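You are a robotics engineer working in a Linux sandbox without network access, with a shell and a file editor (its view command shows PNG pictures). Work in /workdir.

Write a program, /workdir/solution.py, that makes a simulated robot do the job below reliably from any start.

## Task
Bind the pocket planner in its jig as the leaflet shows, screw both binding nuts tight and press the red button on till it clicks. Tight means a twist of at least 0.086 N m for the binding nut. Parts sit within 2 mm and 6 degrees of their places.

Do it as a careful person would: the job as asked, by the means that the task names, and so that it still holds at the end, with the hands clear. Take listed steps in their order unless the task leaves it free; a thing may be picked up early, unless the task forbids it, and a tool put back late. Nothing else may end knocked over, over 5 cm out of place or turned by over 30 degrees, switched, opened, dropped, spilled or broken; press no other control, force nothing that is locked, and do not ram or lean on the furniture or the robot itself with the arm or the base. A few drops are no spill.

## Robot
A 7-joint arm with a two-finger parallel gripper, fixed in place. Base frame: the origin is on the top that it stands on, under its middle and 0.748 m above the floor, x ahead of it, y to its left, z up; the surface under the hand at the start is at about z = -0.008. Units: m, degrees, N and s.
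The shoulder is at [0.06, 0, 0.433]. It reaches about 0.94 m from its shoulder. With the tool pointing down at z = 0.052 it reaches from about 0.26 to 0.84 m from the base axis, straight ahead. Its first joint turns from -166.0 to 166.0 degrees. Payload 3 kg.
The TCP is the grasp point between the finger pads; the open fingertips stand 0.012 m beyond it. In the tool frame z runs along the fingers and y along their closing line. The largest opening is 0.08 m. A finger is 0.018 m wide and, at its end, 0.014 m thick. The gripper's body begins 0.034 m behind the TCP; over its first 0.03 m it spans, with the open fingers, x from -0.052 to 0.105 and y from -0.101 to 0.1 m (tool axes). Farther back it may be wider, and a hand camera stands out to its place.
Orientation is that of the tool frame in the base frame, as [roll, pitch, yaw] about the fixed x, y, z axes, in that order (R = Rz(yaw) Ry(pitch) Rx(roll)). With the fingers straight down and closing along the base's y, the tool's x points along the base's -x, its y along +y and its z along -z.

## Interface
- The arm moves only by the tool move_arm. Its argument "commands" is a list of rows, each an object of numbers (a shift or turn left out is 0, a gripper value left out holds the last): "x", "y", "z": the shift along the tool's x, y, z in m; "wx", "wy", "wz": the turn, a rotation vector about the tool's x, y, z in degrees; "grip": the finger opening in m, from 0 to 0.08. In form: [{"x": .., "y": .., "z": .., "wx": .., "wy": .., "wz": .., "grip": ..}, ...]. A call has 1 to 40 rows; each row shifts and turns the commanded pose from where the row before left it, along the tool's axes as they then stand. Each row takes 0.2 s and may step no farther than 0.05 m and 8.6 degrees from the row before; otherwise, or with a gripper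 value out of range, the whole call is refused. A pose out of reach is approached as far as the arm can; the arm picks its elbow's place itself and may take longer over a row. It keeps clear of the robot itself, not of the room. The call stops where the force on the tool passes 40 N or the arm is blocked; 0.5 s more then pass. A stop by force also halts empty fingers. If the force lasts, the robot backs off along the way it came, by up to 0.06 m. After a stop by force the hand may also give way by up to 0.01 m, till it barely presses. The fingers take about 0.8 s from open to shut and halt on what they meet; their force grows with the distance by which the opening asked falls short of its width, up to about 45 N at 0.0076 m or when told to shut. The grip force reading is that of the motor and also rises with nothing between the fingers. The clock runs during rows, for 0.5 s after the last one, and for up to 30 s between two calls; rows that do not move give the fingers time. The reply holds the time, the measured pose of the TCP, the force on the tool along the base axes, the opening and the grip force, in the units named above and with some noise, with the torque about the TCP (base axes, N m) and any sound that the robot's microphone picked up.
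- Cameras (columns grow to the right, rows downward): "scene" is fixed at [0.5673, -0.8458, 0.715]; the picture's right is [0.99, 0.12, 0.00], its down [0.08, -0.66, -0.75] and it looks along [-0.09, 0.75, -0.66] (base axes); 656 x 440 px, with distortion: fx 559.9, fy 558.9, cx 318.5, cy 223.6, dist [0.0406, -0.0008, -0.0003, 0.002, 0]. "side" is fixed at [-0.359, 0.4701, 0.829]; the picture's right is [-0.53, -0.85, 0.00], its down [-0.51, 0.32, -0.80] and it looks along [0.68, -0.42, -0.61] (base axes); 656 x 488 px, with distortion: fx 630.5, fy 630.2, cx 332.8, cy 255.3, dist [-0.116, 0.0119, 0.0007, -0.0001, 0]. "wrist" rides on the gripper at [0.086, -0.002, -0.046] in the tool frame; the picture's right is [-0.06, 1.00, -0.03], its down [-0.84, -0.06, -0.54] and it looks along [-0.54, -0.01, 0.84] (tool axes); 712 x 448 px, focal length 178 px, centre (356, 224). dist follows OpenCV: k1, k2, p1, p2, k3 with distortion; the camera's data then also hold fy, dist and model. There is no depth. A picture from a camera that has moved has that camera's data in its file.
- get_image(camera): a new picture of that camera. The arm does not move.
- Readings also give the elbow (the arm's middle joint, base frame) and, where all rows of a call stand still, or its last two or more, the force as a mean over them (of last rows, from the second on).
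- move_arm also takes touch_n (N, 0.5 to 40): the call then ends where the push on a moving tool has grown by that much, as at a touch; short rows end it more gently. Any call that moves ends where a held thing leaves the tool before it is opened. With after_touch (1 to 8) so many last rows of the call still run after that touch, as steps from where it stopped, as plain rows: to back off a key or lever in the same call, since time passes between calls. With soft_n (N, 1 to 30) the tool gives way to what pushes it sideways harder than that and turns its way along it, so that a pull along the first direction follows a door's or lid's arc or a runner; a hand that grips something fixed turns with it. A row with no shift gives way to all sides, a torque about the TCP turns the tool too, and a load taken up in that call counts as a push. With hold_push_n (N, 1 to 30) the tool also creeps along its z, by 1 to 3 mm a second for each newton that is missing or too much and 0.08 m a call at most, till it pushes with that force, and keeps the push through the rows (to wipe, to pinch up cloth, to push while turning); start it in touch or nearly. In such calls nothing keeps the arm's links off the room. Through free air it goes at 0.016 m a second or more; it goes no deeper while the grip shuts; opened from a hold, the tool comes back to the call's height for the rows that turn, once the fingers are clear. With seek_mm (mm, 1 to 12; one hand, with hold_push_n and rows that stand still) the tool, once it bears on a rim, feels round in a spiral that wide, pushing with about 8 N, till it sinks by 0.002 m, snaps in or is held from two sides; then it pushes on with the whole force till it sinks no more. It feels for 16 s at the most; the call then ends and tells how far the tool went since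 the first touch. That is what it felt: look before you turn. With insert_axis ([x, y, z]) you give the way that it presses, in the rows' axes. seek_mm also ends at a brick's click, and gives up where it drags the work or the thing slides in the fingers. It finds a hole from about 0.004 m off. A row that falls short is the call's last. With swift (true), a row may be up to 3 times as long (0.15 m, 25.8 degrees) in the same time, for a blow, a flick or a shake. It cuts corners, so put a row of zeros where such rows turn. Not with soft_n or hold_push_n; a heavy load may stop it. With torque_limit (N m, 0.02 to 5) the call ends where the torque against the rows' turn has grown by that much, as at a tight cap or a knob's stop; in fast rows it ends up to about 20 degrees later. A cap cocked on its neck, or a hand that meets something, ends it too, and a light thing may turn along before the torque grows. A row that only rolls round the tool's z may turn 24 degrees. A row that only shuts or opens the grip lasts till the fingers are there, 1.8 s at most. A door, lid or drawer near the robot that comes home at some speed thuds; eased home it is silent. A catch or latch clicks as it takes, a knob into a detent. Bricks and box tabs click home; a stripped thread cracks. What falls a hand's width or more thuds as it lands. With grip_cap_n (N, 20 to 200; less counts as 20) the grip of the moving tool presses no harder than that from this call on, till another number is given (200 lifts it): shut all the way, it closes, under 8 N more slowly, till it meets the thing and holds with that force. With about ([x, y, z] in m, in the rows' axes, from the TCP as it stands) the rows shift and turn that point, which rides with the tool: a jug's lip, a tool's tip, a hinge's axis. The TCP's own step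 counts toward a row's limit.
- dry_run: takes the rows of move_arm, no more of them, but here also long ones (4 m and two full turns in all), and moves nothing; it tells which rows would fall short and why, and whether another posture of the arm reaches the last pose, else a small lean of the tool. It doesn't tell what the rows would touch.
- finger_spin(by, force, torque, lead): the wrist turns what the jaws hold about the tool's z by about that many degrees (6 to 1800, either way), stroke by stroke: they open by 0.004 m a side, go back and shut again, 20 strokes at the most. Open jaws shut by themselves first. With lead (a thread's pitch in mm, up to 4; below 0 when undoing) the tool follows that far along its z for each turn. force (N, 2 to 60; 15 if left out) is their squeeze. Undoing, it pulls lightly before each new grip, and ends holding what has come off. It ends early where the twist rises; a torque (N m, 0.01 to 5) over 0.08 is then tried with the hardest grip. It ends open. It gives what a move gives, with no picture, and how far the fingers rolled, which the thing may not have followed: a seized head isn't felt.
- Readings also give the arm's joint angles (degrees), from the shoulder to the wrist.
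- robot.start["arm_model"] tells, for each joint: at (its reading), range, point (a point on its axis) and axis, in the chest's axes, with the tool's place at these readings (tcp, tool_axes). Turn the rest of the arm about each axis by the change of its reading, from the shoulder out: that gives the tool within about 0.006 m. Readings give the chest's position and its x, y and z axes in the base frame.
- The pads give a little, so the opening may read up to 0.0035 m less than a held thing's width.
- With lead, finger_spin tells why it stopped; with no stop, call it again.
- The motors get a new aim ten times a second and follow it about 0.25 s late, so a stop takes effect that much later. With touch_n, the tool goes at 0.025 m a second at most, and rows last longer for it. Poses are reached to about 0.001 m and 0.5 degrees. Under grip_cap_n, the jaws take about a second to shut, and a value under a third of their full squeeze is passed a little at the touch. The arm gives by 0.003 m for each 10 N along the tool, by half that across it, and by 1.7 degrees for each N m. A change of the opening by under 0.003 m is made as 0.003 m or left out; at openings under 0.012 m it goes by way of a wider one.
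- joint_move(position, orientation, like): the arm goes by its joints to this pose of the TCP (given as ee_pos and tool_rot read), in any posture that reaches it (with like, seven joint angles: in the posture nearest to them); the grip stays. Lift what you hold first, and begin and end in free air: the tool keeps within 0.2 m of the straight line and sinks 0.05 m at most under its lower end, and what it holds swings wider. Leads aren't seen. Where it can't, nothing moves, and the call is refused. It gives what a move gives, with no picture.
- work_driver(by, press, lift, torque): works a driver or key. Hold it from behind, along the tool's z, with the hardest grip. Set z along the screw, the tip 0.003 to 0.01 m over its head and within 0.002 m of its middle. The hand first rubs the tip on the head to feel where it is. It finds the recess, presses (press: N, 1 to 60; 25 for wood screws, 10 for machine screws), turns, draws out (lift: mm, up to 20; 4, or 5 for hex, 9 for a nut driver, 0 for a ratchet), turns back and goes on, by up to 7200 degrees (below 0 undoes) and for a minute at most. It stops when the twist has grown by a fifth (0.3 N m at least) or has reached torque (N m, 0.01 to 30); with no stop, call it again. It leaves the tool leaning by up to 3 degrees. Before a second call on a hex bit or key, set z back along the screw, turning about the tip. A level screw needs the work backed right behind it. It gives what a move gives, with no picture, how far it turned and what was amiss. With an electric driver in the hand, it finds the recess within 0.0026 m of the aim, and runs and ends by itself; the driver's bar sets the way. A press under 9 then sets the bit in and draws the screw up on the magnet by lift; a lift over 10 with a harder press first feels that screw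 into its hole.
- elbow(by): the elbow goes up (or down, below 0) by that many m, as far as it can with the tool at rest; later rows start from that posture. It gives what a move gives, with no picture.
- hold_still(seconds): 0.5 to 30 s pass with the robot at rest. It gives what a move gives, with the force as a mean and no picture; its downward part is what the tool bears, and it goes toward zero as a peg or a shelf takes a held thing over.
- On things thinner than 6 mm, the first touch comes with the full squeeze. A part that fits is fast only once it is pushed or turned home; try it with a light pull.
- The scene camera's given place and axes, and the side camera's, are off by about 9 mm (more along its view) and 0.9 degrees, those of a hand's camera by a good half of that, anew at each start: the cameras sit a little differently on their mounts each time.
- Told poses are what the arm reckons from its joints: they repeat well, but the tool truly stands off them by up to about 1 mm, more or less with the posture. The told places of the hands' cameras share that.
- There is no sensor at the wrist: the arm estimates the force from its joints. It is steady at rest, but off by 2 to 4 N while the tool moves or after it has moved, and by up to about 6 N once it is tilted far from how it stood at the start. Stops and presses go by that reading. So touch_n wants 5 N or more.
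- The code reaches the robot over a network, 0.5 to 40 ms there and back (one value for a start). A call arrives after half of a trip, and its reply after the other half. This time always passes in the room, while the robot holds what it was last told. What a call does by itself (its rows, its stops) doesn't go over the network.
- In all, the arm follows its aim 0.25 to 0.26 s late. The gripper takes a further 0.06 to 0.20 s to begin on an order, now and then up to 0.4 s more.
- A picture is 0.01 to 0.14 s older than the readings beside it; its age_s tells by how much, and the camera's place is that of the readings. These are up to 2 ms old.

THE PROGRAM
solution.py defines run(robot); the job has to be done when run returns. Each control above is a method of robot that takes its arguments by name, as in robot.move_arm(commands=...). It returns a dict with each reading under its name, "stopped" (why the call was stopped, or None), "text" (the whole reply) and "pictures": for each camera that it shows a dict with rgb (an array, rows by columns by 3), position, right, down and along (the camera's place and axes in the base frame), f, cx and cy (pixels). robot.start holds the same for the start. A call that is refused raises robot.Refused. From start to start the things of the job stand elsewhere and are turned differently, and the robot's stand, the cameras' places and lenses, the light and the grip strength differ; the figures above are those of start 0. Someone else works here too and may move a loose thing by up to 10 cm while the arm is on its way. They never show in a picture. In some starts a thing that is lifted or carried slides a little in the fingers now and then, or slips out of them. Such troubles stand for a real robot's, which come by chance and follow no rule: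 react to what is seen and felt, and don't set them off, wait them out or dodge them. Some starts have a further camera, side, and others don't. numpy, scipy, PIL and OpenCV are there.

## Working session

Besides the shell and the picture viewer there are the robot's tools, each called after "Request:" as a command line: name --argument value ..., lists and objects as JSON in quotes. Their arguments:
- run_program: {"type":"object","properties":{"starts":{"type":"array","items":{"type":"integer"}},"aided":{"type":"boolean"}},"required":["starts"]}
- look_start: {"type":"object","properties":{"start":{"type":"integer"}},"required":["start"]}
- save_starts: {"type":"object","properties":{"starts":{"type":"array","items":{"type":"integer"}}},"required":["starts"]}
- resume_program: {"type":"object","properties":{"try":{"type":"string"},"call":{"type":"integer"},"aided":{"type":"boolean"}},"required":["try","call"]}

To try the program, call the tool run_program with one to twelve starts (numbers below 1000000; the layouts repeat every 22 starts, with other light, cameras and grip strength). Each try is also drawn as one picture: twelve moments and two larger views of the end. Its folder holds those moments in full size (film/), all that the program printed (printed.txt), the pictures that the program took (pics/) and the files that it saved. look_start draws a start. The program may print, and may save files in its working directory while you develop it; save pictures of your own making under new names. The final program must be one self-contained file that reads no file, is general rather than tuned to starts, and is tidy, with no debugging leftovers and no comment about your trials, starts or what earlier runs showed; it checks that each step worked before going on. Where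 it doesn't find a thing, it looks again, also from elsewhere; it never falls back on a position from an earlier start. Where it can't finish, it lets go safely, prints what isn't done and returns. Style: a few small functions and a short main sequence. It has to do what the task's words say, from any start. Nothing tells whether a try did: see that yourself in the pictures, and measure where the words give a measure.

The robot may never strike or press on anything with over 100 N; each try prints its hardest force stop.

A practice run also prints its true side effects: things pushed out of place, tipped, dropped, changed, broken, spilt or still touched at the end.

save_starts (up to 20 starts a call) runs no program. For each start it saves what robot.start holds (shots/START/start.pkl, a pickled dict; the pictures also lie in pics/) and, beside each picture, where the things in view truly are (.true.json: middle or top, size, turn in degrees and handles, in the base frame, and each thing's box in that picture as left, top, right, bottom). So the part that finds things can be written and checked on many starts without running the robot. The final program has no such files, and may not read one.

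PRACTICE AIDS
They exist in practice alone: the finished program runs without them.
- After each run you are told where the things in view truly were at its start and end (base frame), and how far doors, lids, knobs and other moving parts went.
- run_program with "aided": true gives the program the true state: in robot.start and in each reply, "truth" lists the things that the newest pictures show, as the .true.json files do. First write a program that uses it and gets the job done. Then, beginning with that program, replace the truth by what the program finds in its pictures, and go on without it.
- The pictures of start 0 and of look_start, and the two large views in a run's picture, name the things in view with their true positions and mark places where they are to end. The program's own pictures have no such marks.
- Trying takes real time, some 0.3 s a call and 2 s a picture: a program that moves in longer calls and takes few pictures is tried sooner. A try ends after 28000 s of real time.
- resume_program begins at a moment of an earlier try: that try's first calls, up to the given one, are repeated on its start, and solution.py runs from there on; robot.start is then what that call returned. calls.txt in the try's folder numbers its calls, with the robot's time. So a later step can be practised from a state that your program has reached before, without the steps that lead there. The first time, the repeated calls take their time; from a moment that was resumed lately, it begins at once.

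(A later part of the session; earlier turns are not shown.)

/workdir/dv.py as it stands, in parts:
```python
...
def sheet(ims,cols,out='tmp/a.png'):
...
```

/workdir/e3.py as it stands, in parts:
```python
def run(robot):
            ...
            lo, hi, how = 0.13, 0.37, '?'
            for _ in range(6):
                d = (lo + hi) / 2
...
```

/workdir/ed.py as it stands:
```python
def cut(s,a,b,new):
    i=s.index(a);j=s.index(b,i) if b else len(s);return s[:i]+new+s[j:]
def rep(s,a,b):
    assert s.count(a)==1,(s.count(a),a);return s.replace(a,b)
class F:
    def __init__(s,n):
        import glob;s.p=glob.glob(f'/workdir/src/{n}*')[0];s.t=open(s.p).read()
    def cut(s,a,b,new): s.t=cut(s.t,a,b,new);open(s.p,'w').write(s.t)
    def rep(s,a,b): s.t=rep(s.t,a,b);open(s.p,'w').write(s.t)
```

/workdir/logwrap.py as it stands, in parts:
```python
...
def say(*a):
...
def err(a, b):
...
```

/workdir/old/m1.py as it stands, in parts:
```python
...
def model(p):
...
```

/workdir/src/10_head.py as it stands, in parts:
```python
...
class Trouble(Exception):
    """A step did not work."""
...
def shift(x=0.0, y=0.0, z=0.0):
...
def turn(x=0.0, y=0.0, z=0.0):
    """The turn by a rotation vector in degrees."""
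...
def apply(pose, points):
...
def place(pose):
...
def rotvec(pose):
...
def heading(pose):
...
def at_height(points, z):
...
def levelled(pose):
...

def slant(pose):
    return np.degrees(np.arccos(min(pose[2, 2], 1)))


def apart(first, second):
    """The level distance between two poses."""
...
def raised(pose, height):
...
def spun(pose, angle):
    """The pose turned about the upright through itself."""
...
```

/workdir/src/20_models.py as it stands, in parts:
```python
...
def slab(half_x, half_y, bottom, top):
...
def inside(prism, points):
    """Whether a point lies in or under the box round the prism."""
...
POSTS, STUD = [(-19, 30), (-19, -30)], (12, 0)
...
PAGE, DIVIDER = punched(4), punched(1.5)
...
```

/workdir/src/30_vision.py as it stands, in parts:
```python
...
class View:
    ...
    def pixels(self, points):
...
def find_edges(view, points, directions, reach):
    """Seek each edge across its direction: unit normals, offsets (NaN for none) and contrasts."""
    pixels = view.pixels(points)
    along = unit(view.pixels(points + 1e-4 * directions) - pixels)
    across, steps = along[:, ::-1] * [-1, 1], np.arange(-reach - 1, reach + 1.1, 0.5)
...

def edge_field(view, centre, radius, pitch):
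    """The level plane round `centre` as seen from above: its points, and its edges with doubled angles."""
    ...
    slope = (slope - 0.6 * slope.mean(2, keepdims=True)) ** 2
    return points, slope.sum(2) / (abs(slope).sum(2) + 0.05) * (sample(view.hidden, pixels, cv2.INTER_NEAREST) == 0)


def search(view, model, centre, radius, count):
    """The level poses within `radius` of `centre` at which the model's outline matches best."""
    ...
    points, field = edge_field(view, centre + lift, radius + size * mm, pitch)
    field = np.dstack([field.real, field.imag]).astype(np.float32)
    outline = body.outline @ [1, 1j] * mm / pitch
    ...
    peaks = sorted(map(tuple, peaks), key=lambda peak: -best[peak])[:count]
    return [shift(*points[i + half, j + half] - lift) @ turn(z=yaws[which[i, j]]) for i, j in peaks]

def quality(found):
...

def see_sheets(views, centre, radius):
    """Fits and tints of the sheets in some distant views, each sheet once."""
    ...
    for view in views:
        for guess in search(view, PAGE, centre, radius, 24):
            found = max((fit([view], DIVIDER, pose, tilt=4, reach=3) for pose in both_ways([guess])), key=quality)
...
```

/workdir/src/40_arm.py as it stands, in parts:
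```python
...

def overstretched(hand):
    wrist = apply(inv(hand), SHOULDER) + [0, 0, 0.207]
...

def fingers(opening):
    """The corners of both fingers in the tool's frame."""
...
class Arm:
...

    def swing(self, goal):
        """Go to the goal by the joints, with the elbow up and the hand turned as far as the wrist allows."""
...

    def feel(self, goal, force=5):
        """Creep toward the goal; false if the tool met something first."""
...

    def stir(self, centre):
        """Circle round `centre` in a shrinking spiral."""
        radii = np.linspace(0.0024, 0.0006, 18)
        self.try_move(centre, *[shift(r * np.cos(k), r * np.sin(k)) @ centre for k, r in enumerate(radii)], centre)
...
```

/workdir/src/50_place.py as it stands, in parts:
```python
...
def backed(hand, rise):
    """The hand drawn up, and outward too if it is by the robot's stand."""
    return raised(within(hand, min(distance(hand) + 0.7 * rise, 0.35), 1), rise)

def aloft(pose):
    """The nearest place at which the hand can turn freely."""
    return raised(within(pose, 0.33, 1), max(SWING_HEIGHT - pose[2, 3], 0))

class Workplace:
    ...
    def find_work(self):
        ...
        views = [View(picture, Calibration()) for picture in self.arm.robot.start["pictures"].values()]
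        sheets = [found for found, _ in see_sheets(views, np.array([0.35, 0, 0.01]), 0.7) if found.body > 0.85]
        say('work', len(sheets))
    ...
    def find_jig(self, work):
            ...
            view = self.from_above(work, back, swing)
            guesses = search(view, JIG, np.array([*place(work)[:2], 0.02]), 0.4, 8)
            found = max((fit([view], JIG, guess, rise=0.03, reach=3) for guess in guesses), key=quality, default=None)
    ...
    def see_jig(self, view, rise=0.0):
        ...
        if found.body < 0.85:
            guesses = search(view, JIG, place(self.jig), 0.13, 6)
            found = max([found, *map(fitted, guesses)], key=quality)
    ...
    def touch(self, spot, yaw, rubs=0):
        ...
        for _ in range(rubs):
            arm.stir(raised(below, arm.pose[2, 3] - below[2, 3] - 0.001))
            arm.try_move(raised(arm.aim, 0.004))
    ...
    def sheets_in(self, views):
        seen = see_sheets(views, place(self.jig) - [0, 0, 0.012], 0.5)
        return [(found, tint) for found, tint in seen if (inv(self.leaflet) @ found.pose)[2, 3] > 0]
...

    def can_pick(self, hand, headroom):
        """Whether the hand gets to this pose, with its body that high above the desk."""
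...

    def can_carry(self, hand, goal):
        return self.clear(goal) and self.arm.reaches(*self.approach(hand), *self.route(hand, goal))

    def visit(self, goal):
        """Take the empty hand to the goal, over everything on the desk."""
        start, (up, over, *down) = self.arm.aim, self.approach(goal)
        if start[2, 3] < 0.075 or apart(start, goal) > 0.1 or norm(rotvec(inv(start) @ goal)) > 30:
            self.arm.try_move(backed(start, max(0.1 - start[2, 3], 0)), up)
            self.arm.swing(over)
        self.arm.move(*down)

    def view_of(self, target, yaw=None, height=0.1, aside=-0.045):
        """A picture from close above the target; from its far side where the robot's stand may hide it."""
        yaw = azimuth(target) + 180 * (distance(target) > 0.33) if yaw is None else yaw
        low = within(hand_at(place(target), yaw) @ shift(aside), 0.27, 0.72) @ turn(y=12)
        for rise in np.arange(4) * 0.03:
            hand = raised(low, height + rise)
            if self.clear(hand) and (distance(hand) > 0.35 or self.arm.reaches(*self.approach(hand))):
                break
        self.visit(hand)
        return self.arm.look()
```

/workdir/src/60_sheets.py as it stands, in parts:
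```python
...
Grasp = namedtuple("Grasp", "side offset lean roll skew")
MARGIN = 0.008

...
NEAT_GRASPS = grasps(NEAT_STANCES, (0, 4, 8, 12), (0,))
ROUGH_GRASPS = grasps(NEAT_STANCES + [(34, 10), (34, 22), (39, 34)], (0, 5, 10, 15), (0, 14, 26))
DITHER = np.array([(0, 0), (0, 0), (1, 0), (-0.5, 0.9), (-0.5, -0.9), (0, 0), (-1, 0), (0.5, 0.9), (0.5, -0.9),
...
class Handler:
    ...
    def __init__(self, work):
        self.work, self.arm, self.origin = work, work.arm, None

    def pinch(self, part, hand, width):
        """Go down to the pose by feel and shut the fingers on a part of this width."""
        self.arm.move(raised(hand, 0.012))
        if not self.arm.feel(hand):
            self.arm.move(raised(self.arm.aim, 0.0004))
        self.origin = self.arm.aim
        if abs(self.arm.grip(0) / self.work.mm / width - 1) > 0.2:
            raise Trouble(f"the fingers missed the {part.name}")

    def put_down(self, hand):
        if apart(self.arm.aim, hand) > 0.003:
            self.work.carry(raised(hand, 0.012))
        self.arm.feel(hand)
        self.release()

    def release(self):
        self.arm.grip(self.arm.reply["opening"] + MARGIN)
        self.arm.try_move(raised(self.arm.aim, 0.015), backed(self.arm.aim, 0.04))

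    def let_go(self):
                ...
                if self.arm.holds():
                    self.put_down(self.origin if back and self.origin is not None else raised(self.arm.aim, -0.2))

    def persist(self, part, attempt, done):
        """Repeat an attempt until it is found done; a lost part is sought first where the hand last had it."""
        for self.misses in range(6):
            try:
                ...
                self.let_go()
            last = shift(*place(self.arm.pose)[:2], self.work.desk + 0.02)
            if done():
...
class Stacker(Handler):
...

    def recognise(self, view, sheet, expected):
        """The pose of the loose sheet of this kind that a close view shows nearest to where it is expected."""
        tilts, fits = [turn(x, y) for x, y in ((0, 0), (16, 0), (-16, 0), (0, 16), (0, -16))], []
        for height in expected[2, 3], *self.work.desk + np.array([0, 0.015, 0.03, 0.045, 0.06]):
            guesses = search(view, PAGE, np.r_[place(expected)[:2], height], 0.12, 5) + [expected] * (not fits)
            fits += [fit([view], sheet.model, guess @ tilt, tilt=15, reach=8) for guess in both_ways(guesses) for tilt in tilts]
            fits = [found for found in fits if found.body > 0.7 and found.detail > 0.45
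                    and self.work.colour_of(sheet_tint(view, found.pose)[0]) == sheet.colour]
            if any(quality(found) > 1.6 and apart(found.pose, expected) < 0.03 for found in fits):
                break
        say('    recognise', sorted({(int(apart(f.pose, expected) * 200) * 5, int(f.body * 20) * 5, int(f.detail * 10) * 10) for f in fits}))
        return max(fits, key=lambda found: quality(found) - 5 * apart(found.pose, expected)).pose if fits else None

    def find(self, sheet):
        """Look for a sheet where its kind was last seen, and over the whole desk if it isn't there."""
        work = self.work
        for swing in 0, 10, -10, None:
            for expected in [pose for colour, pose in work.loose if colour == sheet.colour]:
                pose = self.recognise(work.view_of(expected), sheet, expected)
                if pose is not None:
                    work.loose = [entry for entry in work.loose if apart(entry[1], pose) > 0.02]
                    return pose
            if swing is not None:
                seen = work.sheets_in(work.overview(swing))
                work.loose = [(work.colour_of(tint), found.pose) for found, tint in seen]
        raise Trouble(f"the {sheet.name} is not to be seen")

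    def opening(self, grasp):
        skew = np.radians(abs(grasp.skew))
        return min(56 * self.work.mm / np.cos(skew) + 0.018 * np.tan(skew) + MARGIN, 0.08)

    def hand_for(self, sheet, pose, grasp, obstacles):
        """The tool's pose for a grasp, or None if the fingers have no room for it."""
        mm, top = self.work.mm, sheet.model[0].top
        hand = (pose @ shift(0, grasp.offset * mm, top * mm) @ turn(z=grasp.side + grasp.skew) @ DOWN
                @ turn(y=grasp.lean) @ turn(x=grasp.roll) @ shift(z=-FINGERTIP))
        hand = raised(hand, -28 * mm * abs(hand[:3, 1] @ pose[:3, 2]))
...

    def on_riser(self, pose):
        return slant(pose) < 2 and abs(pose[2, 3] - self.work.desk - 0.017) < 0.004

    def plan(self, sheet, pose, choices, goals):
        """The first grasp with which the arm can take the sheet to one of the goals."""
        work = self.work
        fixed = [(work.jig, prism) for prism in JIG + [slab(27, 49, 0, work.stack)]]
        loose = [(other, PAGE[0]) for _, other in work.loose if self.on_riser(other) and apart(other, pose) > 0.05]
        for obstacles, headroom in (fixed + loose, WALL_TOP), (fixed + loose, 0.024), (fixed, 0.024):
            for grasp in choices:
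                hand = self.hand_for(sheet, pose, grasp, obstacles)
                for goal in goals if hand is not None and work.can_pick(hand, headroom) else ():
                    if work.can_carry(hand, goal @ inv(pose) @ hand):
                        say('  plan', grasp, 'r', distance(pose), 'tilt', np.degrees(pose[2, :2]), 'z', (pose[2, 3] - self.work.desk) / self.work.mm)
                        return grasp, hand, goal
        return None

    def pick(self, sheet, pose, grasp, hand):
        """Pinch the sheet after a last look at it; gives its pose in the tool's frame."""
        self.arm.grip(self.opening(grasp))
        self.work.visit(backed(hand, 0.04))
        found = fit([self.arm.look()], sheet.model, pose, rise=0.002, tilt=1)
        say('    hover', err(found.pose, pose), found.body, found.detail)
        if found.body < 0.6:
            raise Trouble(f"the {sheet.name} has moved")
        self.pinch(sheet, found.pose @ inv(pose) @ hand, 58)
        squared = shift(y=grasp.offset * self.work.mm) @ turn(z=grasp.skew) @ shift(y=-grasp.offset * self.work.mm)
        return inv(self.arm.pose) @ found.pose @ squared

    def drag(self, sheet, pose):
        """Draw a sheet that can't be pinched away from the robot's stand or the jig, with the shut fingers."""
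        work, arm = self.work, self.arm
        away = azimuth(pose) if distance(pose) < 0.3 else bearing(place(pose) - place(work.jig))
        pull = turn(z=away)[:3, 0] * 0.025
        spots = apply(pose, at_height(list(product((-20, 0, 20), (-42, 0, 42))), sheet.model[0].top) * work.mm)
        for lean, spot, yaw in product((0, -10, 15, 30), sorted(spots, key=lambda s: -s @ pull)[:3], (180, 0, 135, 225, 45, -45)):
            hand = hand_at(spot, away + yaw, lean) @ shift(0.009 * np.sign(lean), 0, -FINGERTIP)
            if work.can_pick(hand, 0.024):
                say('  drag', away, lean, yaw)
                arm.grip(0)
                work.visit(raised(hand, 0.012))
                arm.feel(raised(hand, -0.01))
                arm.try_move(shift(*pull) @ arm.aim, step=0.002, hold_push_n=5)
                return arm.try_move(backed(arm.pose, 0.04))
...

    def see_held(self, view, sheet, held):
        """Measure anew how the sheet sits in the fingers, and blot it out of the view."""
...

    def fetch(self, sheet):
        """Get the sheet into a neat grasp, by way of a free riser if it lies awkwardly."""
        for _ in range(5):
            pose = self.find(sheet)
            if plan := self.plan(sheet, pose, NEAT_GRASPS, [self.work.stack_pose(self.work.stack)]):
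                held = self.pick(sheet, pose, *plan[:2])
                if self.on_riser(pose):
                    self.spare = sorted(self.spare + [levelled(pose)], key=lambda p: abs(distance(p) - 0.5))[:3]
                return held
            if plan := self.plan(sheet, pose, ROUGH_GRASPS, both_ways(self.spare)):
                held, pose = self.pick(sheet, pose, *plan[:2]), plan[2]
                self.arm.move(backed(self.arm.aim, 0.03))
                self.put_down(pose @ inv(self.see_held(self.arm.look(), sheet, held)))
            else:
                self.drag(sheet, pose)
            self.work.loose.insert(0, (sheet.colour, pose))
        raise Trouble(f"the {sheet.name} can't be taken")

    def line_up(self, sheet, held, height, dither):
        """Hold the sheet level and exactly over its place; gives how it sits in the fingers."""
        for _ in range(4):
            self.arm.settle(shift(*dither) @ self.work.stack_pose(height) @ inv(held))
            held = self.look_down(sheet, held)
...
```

```bash
cd /workdir
grep -n "search(\|edge_field(\|see_sheets(" src/*.py | cut -c1-170
python3 - <<'E'
from ed import F
f=F('30')
f.cut('def edge_field','    pixels = view.pixels(points)\n    shade = cv2.Gauss','''def edge_field(view, plane, steps):
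    """The edges on a grid in a plane, as complex numbers with doubled angles."""
    points = apply(plane, np.stack([*np.meshgrid(steps, steps), np.zeros((len(steps),) * 2)], -1))
''')
f.rep("return points, slope.sum(2)","return slope.sum(2)")
f.cut('def search','    field = np.dstack','''def search(view, model, plane, radius, count):
    """The poses on a plane, within `radius` of its origin, at which the model's outline matches best."""
    mm, body = view.calibration.mm, model[0]
    size = norm(body.outline, axis=1).max()
    half = int(np.clip(size / 1.6, 10, 50))
    pitch = size * mm / half
    steps = np.arange(-radius - size * mm, radius + size * mm, pitch)
    field = edge_field(view, plane @ shift(z=body.top * mm), steps)
''')
f.rep("[shift(*points[i + half, j + half] - lift) @ turn(z=yaws[which[i, j]]) for i, j in peaks]","[plane @ shift(steps[j + half], steps[i + half]) @ turn(z=yaws[which[i, j]]) for i, j in peaks]")
f.rep("def see_sheets(views, centre, radius)","def see_sheets(views, plane, radius)")
f.rep("search(view, PAGE, centre, radius, 24)","search(view, PAGE, plane, radius, 24)")
f=F('10')
f.rep('def slant(','''def level_at(pose, z):
    """The level plane at this height, with its origin over or under the pose."""
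    return shift(*place(pose)[:2], z)


def slant(''')
f.rep("np.arccos(min(pose[2, 2], 1))","np.arccos(np.clip(pose[2, 2], -1, 1))")
f=F('40')
f.cut('def overstretched','def fingers','''def handy(hand):
    """Whether the arm is neither overstretched at this pose, nor so folded up that its wrist flips over."""
    x, y, z = apply(inv(hand), SHOULDER)
    out, down = np.hypot(x, y) - 0.088, -z - 0.207
    return 0.238 < np.hypot(out, down) < 0.718 and out > 0.76 * down


''')
f.cut('    def swing','    def feel','''    def pose_joints(self, goal, posture):
        """Go to the goal by the joints; false if there is no way."""
        angles = Rotation.from_matrix(goal[:3, :3]).as_euler("xyz", degrees=True).tolist()
        try:
            self.reply = self.robot.joint_move(position=place(goal).tolist(), orientation=angles, like=posture.tolist())
        except self.robot.Refused:
            say('Refused swing', self.reply["joint angles"])
            return False
        self.aim = self.pose if self.reply["stopped"] else goal
        if self.reply["stopped"]:
            raise Trouble(self.reply["stopped"])
        return True

    def swing(self, goal):
        """Go to the goal with the elbow up and the hand turned as far as the wrist allows, by stages if need be."""
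        wrist = (azimuth(goal) - heading(goal) + 405) % 360 - 225
        posture = np.array([azimuth(goal), 20, 0, 130, 0, 40, np.clip(wrist, -195, 105)])
        for _ in range(3):
            if self.pose_joints(spun(goal, wrist - posture[6]), posture):
                return
            self.pose_joints(self.aim, np.r_[azimuth(self.aim), posture[1:]] / 2 + np.array(self.reply["joint angles"]) / 2)
            say('staged', self.reply["joint angles"])
        self.move(goal)

''')
f.rep('''def stir(self, centre):''','''def stir(self, centre, radius=0.0024):''')
f.rep("np.linspace(0.0024, 0.0006, 18)","np.linspace(radius, radius / 4, 18)")
f=F('50')
f.rep("see_sheets(views, np.array([0.35, 0, 0.01]), 0.7)","see_sheets(views, shift(0.35, 0, 0.01), 0.7)")
f.rep("search(view, JIG, np.array([*place(work)[:2], 0.02]), 0.4, 8)","search(view, JIG, level_at(work, 0.02), 0.4, 8)")
f.rep("search(view, JIG, place(self.jig), 0.13, 6)","search(view, JIG, self.jig, 0.13, 6)")
f.rep("see_sheets(views, place(self.jig) - [0, 0, 0.012], 0.5)","see_sheets(views, level_at(self.jig, self.desk + 0.016), 0.5)")
f.rep("within(pose, 0.33, 1)","within(pose, 0.38, 1)")
f.rep("0.7 * rise","0.8 * rise")
f.rep("below[2, 3] - 0.001))","below[2, 3] - 0.001), 0.006)")
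f.cut('    def can_pick','    def can_carry','''    def headroom(self, hand):
        return apply(hand, BODY)[:, 2].min() - self.desk

    def can_pick(self, hand):
        return self.headroom(hand) > 0.024 and self.clear(hand) and handy(hand) and self.arm.reaches(*self.approach(hand))

''')
f.rep("return self.clear(goal) and self.arm","return self.clear(goal) and handy(goal) and self.arm")
f.cut('    def visit',None,'''    def visit(self, goal):
        """Take the empty hand to the goal, over everything on the desk."""
        start, (up, over, *down) = self.arm.aim, self.approach(goal)
        nearby = start[2, 3] > 0.075 and apart(start, goal) < 0.1 and norm(rotvec(inv(start) @ goal)) < 30
        if not nearby or abs(self.arm.reply["joint angles"][4]) > 60:
            self.arm.try_move(backed(start, max(0.1 - start[2, 3], 0)), up, rest=1)
            self.arm.swing(over)
        self.arm.move(*down, step=0.04 if goal[2, 3] > 0.1 else 0.02)

    def view_of(self, target, yaw=None, height=0.1):
        """A picture from close above the target, with the camera toward `yaw` or else toward the robot."""
        lean = np.interp(distance(target), (0.25, 0.35, 0.7, 0.8), (25, 12, 12, -10)) if yaw is None else 12
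        hand = hand_at(place(target), azimuth(target) + 180 if yaw is None else yaw) @ shift(-0.045)
        hand = raised(within(hand, 0.32 if yaw is None else 0.38, 0.72), height) @ turn(y=lean)
        while not self.clear(hand):
            hand = shift(*0.01 * self.leaflet[:3, 2]) @ hand
        self.visit(hand)
        return self.arm.look()


''')
f=F('60')
f.rep("[(34, 10), (34, 22), (39, 34)], (0, 5, 10, 15), (0, 14, 26))","[(40, 0), (40, 10), (40, 20), (40, 35)], (0, 4, 8, 13), (0, 14, 27))")
f.rep("MARGIN = 0.008","MARGIN, BITE = 0.008, 0.0035")
f.cut('    def pinch','    def put_down','''    def pinch(self, part, hand, width):
        """Go down to the pose by feel and shut the fingers on a part of this width; false if they are blocked."""
        self.arm.move(hand @ shift(z=-0.012), step=0.01)
        self.arm.feel(hand)
        if self.arm.pose[2, 3] - hand[2, 3] > 0.0028:
            say('    blocked', (self.arm.pose[2, 3] - hand[2, 3]) * 1e3)
            self.blocked.append(hand)
            self.arm.try_move(hand @ shift(z=-0.03))
            return False
        self.origin = self.arm.aim
        if abs(self.arm.grip(0) / self.work.mm / width - 1) > 0.2:
            self.blocked.append(hand)
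            self.arm.grip(width * self.work.mm)
            raise Trouble(f"the fingers missed the {part.name}")
        self.blocked.clear()
        return True

''')
f.rep("self.work, self.arm, self.origin = work, work.arm, None","self.work, self.arm, self.origin, self.blocked = work, work.arm, None, []")
f.rep("self.arm.try_move(raised(self.arm.aim, 0.015), backed(self.arm.aim, 0.04))","self.arm.try_move(raised(self.arm.aim, 0.045), step=0.02)")
f.rep('''raised(self.arm.aim, -0.2))
''','''raised(self.arm.aim, -0.2))
        self.arm.grip(max(self.arm.reply["opening"], 0.025))
''')
f.rep("for self.misses in range(6)","for _ in range(6)")
f.rep("last = shift(*place(self.arm.pose)[:2], self.work.desk + 0.02)","last = level_at(self.arm.pose, self.work.desk + 0.03)")
f.cut('    def recognise','    def opening','''    def recognise(self, view, sheet, expected):
        """The pose of a sheet of this kind near where it is expected, be it level or leaning on something."""
        work, fits = self.work, []
        others = [pose for _, pose in work.loose if pose is not expected and self.on_riser(pose)]
        planes = [levelled(expected)] + [level_at(expected, work.desk + z) for z in np.arange(5) * 0.015]
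        planes += [level_at(expected, work.desk + 0.04) @ turn(z=heading(work.jig) + yaw) @ turn(y=42) @ shift(z=z)
                   for z, yaw in product((0, 0.02, -0.02, 0.04, -0.04), range(0, 360, 45))]
        for number, plane in enumerate(planes):
            guesses = search(view, PAGE, plane, 0.12, 5 if number < 6 else 1) + [expected] * (number == 0)
            for guess, tilt in product(both_ways(guesses), ((0, 0), (16, 0), (-16, 0), (0, 16), (0, -16))):
                found = fit([view], sheet.model, guess @ turn(*tilt), tilt=15, reach=8)
                if (found.body > 0.7 and found.detail > 0.45 and all(apart(found.pose, o) > 0.01 for o in others)
                        and work.colour_of(sheet_tint(view, found.pose)[0]) == sheet.colour):
                    fits.append((quality(found) - 4 * apart(found.pose, expected), found.pose))
            if any(score > 1.55 - 0.04 * min(number, 6) for score, _ in fits):
                break
        say('    recognise', number, sorted({(int(s * 20) * 5, int(apart(p, expected) * 200) * 5, int(slant(p) / 5) * 5) for s, p in fits})[::-1][:3])
        return max(fits, key=lambda entry: entry[0])[1] if fits else None

    def find(self, sheet):
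        """Look for a sheet where its kind was last seen, and over the whole desk if it isn't there."""
        work = self.work
        self.arm.grip(0.08)
        for swing in 0, 10, None:
            for expected in [pose for colour, pose in work.loose if colour == sheet.colour]:
                for yaw in None, azimuth(expected) + 60:
                    pose = self.recognise(work.view_of(expected, yaw), sheet, expected)
                    if pose is not None:
                        work.loose = [entry for entry in work.loose if entry[1] is not expected]
                        return pose
            if swing is not None:
                seen = work.sheets_in(work.overview(swing))
                work.loose = [(work.colour_of(tint), found.pose) for found, tint in seen]
        raise Trouble(f"the {sheet.name} is not to be seen")

''')
f.cut('    def hand_for','    def on_riser','''    def hand_for(self, sheet, pose, grasp):
        """The tool's pose for a grasp, with the shallower finger reaching BITE below the sheet's face."""
        mm = self.work.mm
        hand = (pose @ shift(0, grasp.offset * mm, sheet.model[0].top * mm) @ turn(z=grasp.side + grasp.skew) @ DOWN
                @ turn(y=grasp.lean) @ turn(x=grasp.roll) @ shift(z=-FINGERTIP))
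        return raised(hand, abs(pose[:3, 2] @ hand[:3, :2]) @ [0.006, -28 * mm] - BITE)

    def bumps(self, grasp, hand, obstacles):
        tips = apply(hand, fingers(self.opening(grasp)).reshape(-1, 3))
        return any(inside(prism, apply(inv(pose), tips) / self.work.mm) for pose, prism in obstacles)

    def bites(self, sheet, pose, grasp, hand):
        """Whether what the sheet lies on lets the fingers down far enough."""
        floor = apply(pose, prism_corners(sheet.model[0]) * self.work.mm)[:, 2].min() - 0.008 * self.on_riser(pose)
        bite = BITE + apply(hand, fingers(self.opening(grasp)))[..., 2].min() - floor
        corners = np.vstack([prism_corners(prism) for prism in sheet.model]) * self.work.mm
        return bite > (0.0022 if grasp.roll else 0.0012) and apply(inv(hand) @ pose, corners)[:, 2].min() > -0.036

''')
f.cut('    def plan(','    def see_held','''    def plan(self, sheet, pose, choices, goals):
        """The first grasp with which the arm can take the sheet to one of the goals, roomy ones first."""
        work = self.work
        fixed = [(work.jig @ shift(z=-BITE), prism) for prism in JIG + [slab(27, 49, 0, work.stack)]]
        loose = [(other, PAGE[0]) for _, other in work.loose if self.on_riser(other)]
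        hands = [(grasp, self.hand_for(sheet, pose, grasp)) for grasp in choices]
        hands = [(grasp, hand) for grasp, hand in hands if self.bites(sheet, pose, grasp, hand)
                 and not self.bumps(grasp, hand, fixed) and all(apart(hand, other) > 0.03 for other in self.blocked)]
        for grasp, hand in sorted(hands, key=lambda way: (self.bumps(*way, loose), work.headroom(way[1]) < WALL_TOP)):
            for goal in goals if goals and work.can_pick(hand) else ():
                if work.headroom(goal @ inv(pose) @ hand) > 0.024 and work.can_carry(hand, goal @ inv(pose) @ hand):
                    say('  plan', grasp, 'r', distance(pose), 'tilt', np.degrees(pose[2, :2]), 'z', (pose[2, 3] - self.work.desk) / self.work.mm)
                    return grasp, goal
        return None

    def pick(self, sheet, pose, grasp):
        """Pinch the sheet after a last look at it; gives its pose in the tool's frame, or None if blocked."""
        hand = self.hand_for(sheet, pose, grasp)
        self.work.visit(hand @ shift(*place(inv(hand) @ backed(hand, 0.045)) * [1, 0, 1]))
        self.arm.grip(self.opening(grasp))
        found = fit([self.arm.look()], sheet.model, pose, rise=0.002, tilt=2)
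        say('    hover', err(found.pose, pose), found.body, found.detail)
        if found.body < 0.6:
            self.blocked.append(hand)
        elif self.pinch(sheet, self.hand_for(sheet, found.pose, grasp), 58):
            middle = shift(y=grasp.offset * self.work.mm)
            return inv(self.arm.pose) @ found.pose @ middle @ turn(z=grasp.skew) @ inv(middle)
        return None

    def way_out(self, pose, rank):
        """Where to draw a sheet: off what it leans on, or toward more room, rather lengthwise than across."""
        work = self.work
        things = [work.jig @ shift(x, y) for x, y in product((-0.04, 0.04), (-0.13, -0.05, 0.05))]
        things += [other for _, other in work.loose]

        def merit(pull):
            spot = shift(*pull) @ pose
            room = min(distance(spot) - 0.24, 0.8 - distance(spot), (inv(work.leaflet) @ spot)[2, 3],
                       *(apart(spot, thing) for thing in things))
            return room - 0.4 * abs(pull @ pose[:3, 0]) + 3 * pull @ pose[:3, 2] * (slant(pose) > 12)

        pulls = [0.03 * turn(z=heading(pose) + angle)[:3, 0] for angle in range(0, 360, 90)]
        return sorted(pulls, key=merit, reverse=True)[rank % 3]

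    def drag(self, sheet, pose, pull):
        """Draw a sheet that can't be pinched along with the shut fingertips."""
        work, arm, steep = self.work, self.arm, slant(pose) > 28
        spots = apply(pose, at_height(list(product((0, -20, 20), (0, -20, 20, -40, 40))), sheet.model[0].top) * work.mm)
        spots = [spot for spot in spots if all(apart(shift(*spot), work.stack_pose(0, post)) > 0.021 for post in POSTS)]
        spots.sort(key=lambda spot: norm(spot - place(pose) - pull / 2) - 3 * spot[2] * steep)
        for spot, lean, yaw in product(spots, (0, -10, 15, -20, 30), range(-90, 270, 45)):
            hand = hand_at(spot, heading(pose) + yaw, lean) @ shift(0.009 * np.sign(lean), 0, -FINGERTIP)
            if work.can_pick(hand) and work.clear(shift(*pull) @ hand):
                say('  drag', apply(inv(pose), spot) * 1e3, pull @ pose[:3, :2] * 1e3, lean, yaw, 'tilt', np.degrees(pose[2, :2]), 'z', (pose[2, 3] - self.work.desk) / self.work.mm)
                work.visit(backed(hand, 0.04))
                arm.grip(0)
                arm.move(raised(hand, 0.008 + 0.02 * steep), step=0.01)
                arm.feel(raised(hand, -0.04), 10 if steep else 5)
                arm.try_move(shift(*pull) @ arm.aim, step=0.002, hold_push_n=4)
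                arm.aim = arm.pose
                arm.try_move(raised(arm.aim, 0.015), backed(arm.aim, 0.05))
                return self.blocked.clear()
        raise Trouble(f"the {sheet.name} is out of reach")

''')
f.cut('    def fetch','    def line_up','''    def fetch(self, sheet):
        """Get the sheet into a neat grasp; if it lies awkwardly, by way of a free riser or after dragging it."""
        work, dragged = self.work, []
        neat_grasps = [grasp for grasp in NEAT_GRASPS if abs(grasp.roll) < 5 or work.stack < 10]
        for _ in range(12):
            pose = self.find(sheet)
            neat = self.plan(sheet, pose, neat_grasps, [work.stack_pose(work.stack)])
            plan = neat or self.plan(sheet, pose, ROUGH_GRASPS, both_ways(self.spare))
            if not plan:
                pull = self.way_out(pose, sum(apart(pose, earlier) < 0.008 for earlier in dragged))
                self.drag(sheet, pose, pull)
                dragged.append(pose)
            elif (held := self.pick(sheet, pose, plan[0])) is not None:
                if neat:
                    return held
                self.arm.move(raised(self.arm.aim, 0.012), backed(self.arm.aim, 0.035))
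                self.put_down(plan[1] @ inv(self.see_held(self.arm.look(), sheet, held)))
                pose = plan[1]
            work.loose.insert(0, (sheet.colour, pose))
        raise Trouble(f"the {sheet.name} can't be taken")

''')
E
grep -n "spare" src/*.py
```

```text
src/30_vision.py:153:def edge_field(view, centre, radius, pitch):
src/30_vision.py:164:def search(view, model, centre, radius, count):
src/30_vision.py:170:    points, field = edge_field(view, centre + lift, radius + size * mm, pitch)
src/30_vision.py:214:def see_sheets(views, centre, radius):
src/30_vision.py:218:        for guess in search(view, PAGE, centre, radius, 24):
src/50_place.py:50:        sheets = [found for found, _ in see_sheets(views, np.array([0.35, 0, 0.01]), 0.7) if found.body > 0.85]
src/50_place.py:57:            guesses = search(view, JIG, np.array([*place(work)[:2], 0.02]), 0.4, 8)
src/50_place.py:74:            guesses = search(view, JIG, place(self.jig), 0.13, 6)
src/50_place.py:140:        seen = see_sheets(views, place(self.jig) - [0, 0, 0.012], 0.5)
src/60_sheets.py:84:            guesses = search(view, PAGE, np.r_[place(expected)[:2], height], 0.12, 5) + [expected] * (not fits)
src/60_sheets.py:87:        self.spare = []
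src/60_sheets.py:235:            plan = neat or self.plan(sheet, pose, ROUGH_GRASPS, both_ways(self.spare))
```

```bash
cd /workdir && ls && ls src && wc -l src/* && cat src/0* src/1*
```

```text
build.sh
crop.py
dv.py
e1.py
e2.py
e3.py
e4.py
e5.py
e6.py
ed.py
exp_base.py
jt.py
lg.sh
logwrap.py
mfit.py
mkres.py
mont.py
old
pics
pics.py
runs
shots
slips.py
sm.sh
solution.py
src
start0
t1.py
t10.py
t11.py
t2.py
t3.py
t4.py
t5.py
t6.py
t7.py
t8.py
t9.py
tail.py
tmp
truth.py
vt.py
10_head.py
20_models.py
30_vision.py
40_arm.py
50_place.py
60_sheets.py
90_main.py
   91 src/10_head.py
   51 src/20_models.py
  267 src/30_vision.py
  165 src/40_arm.py
  210 src/50_place.py
  332 src/60_sheets.py
   16 src/90_main.py
 1132 total
"""Bind the pocket planner: stack it in the jig, screw on the nuts, press on the button.

Every part is measured by fitting the edges of a small model to the hand camera's pictures.
Poses are 4 x 4 matrices in metres. Models are in nominal millimetres, with z up from the
part's underside; their true scale is measured together with the camera's mount.
"""
from collections import namedtuple
from contextlib import suppress
from itertools import product

import cv2
import numpy as np
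from numpy.linalg import inv, norm
from scipy.optimize import linear_sum_assignment
from scipy.spatial.transform import Rotation


class Trouble(Exception):
    """A step did not work."""


# ---------------------------------------------------------------- geometry

def shift(x=0.0, y=0.0, z=0.0):
    pose = np.eye(4)
    pose[:3, 3] = x, y, z
    return pose


def turn(x=0.0, y=0.0, z=0.0):
    """The turn by a rotation vector in degrees."""
    pose = np.eye(4)
    pose[:3, :3] = Rotation.from_rotvec([x, y, z], degrees=True).as_matrix()
    return pose


def apply(pose, points):
    return np.asarray(points, float) @ pose[:3, :3].T + pose[:3, 3]


def place(pose):
    return pose[:3, 3]


def rotvec(pose):
    return Rotation.from_matrix(pose[:3, :3]).as_rotvec(degrees=True)


def bearing(vector):
    return np.degrees(np.arctan2(vector[1], vector[0]))


def heading(pose):
    return bearing(pose[:2, 0])


def unit(vectors):
    return vectors / (norm(vectors, axis=-1, keepdims=True) + 1e-12)


def at_height(points, z):
    return np.column_stack([points, np.full(len(points), z)])


def levelled(pose):
    return shift(*place(pose)) @ turn(z=heading(pose))


def level_at(pose, z):
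    """The level plane at this height, with its origin over or under the pose."""
    return shift(*place(pose)[:2], z)


def slant(pose):
    return np.degrees(np.arccos(np.clip(pose[2, 2], -1, 1)))


def apart(first, second):
    """The level distance between two poses."""
    return norm((place(first) - place(second))[:2])


def raised(pose, height):
    return shift(z=height) @ pose


def spun(pose, angle):
    """The pose turned about the upright through itself."""
    return shift(*place(pose)) @ turn(z=angle) @ shift(*-place(pose)) @ pose

cat: 'src/0*': No such file or directory
```

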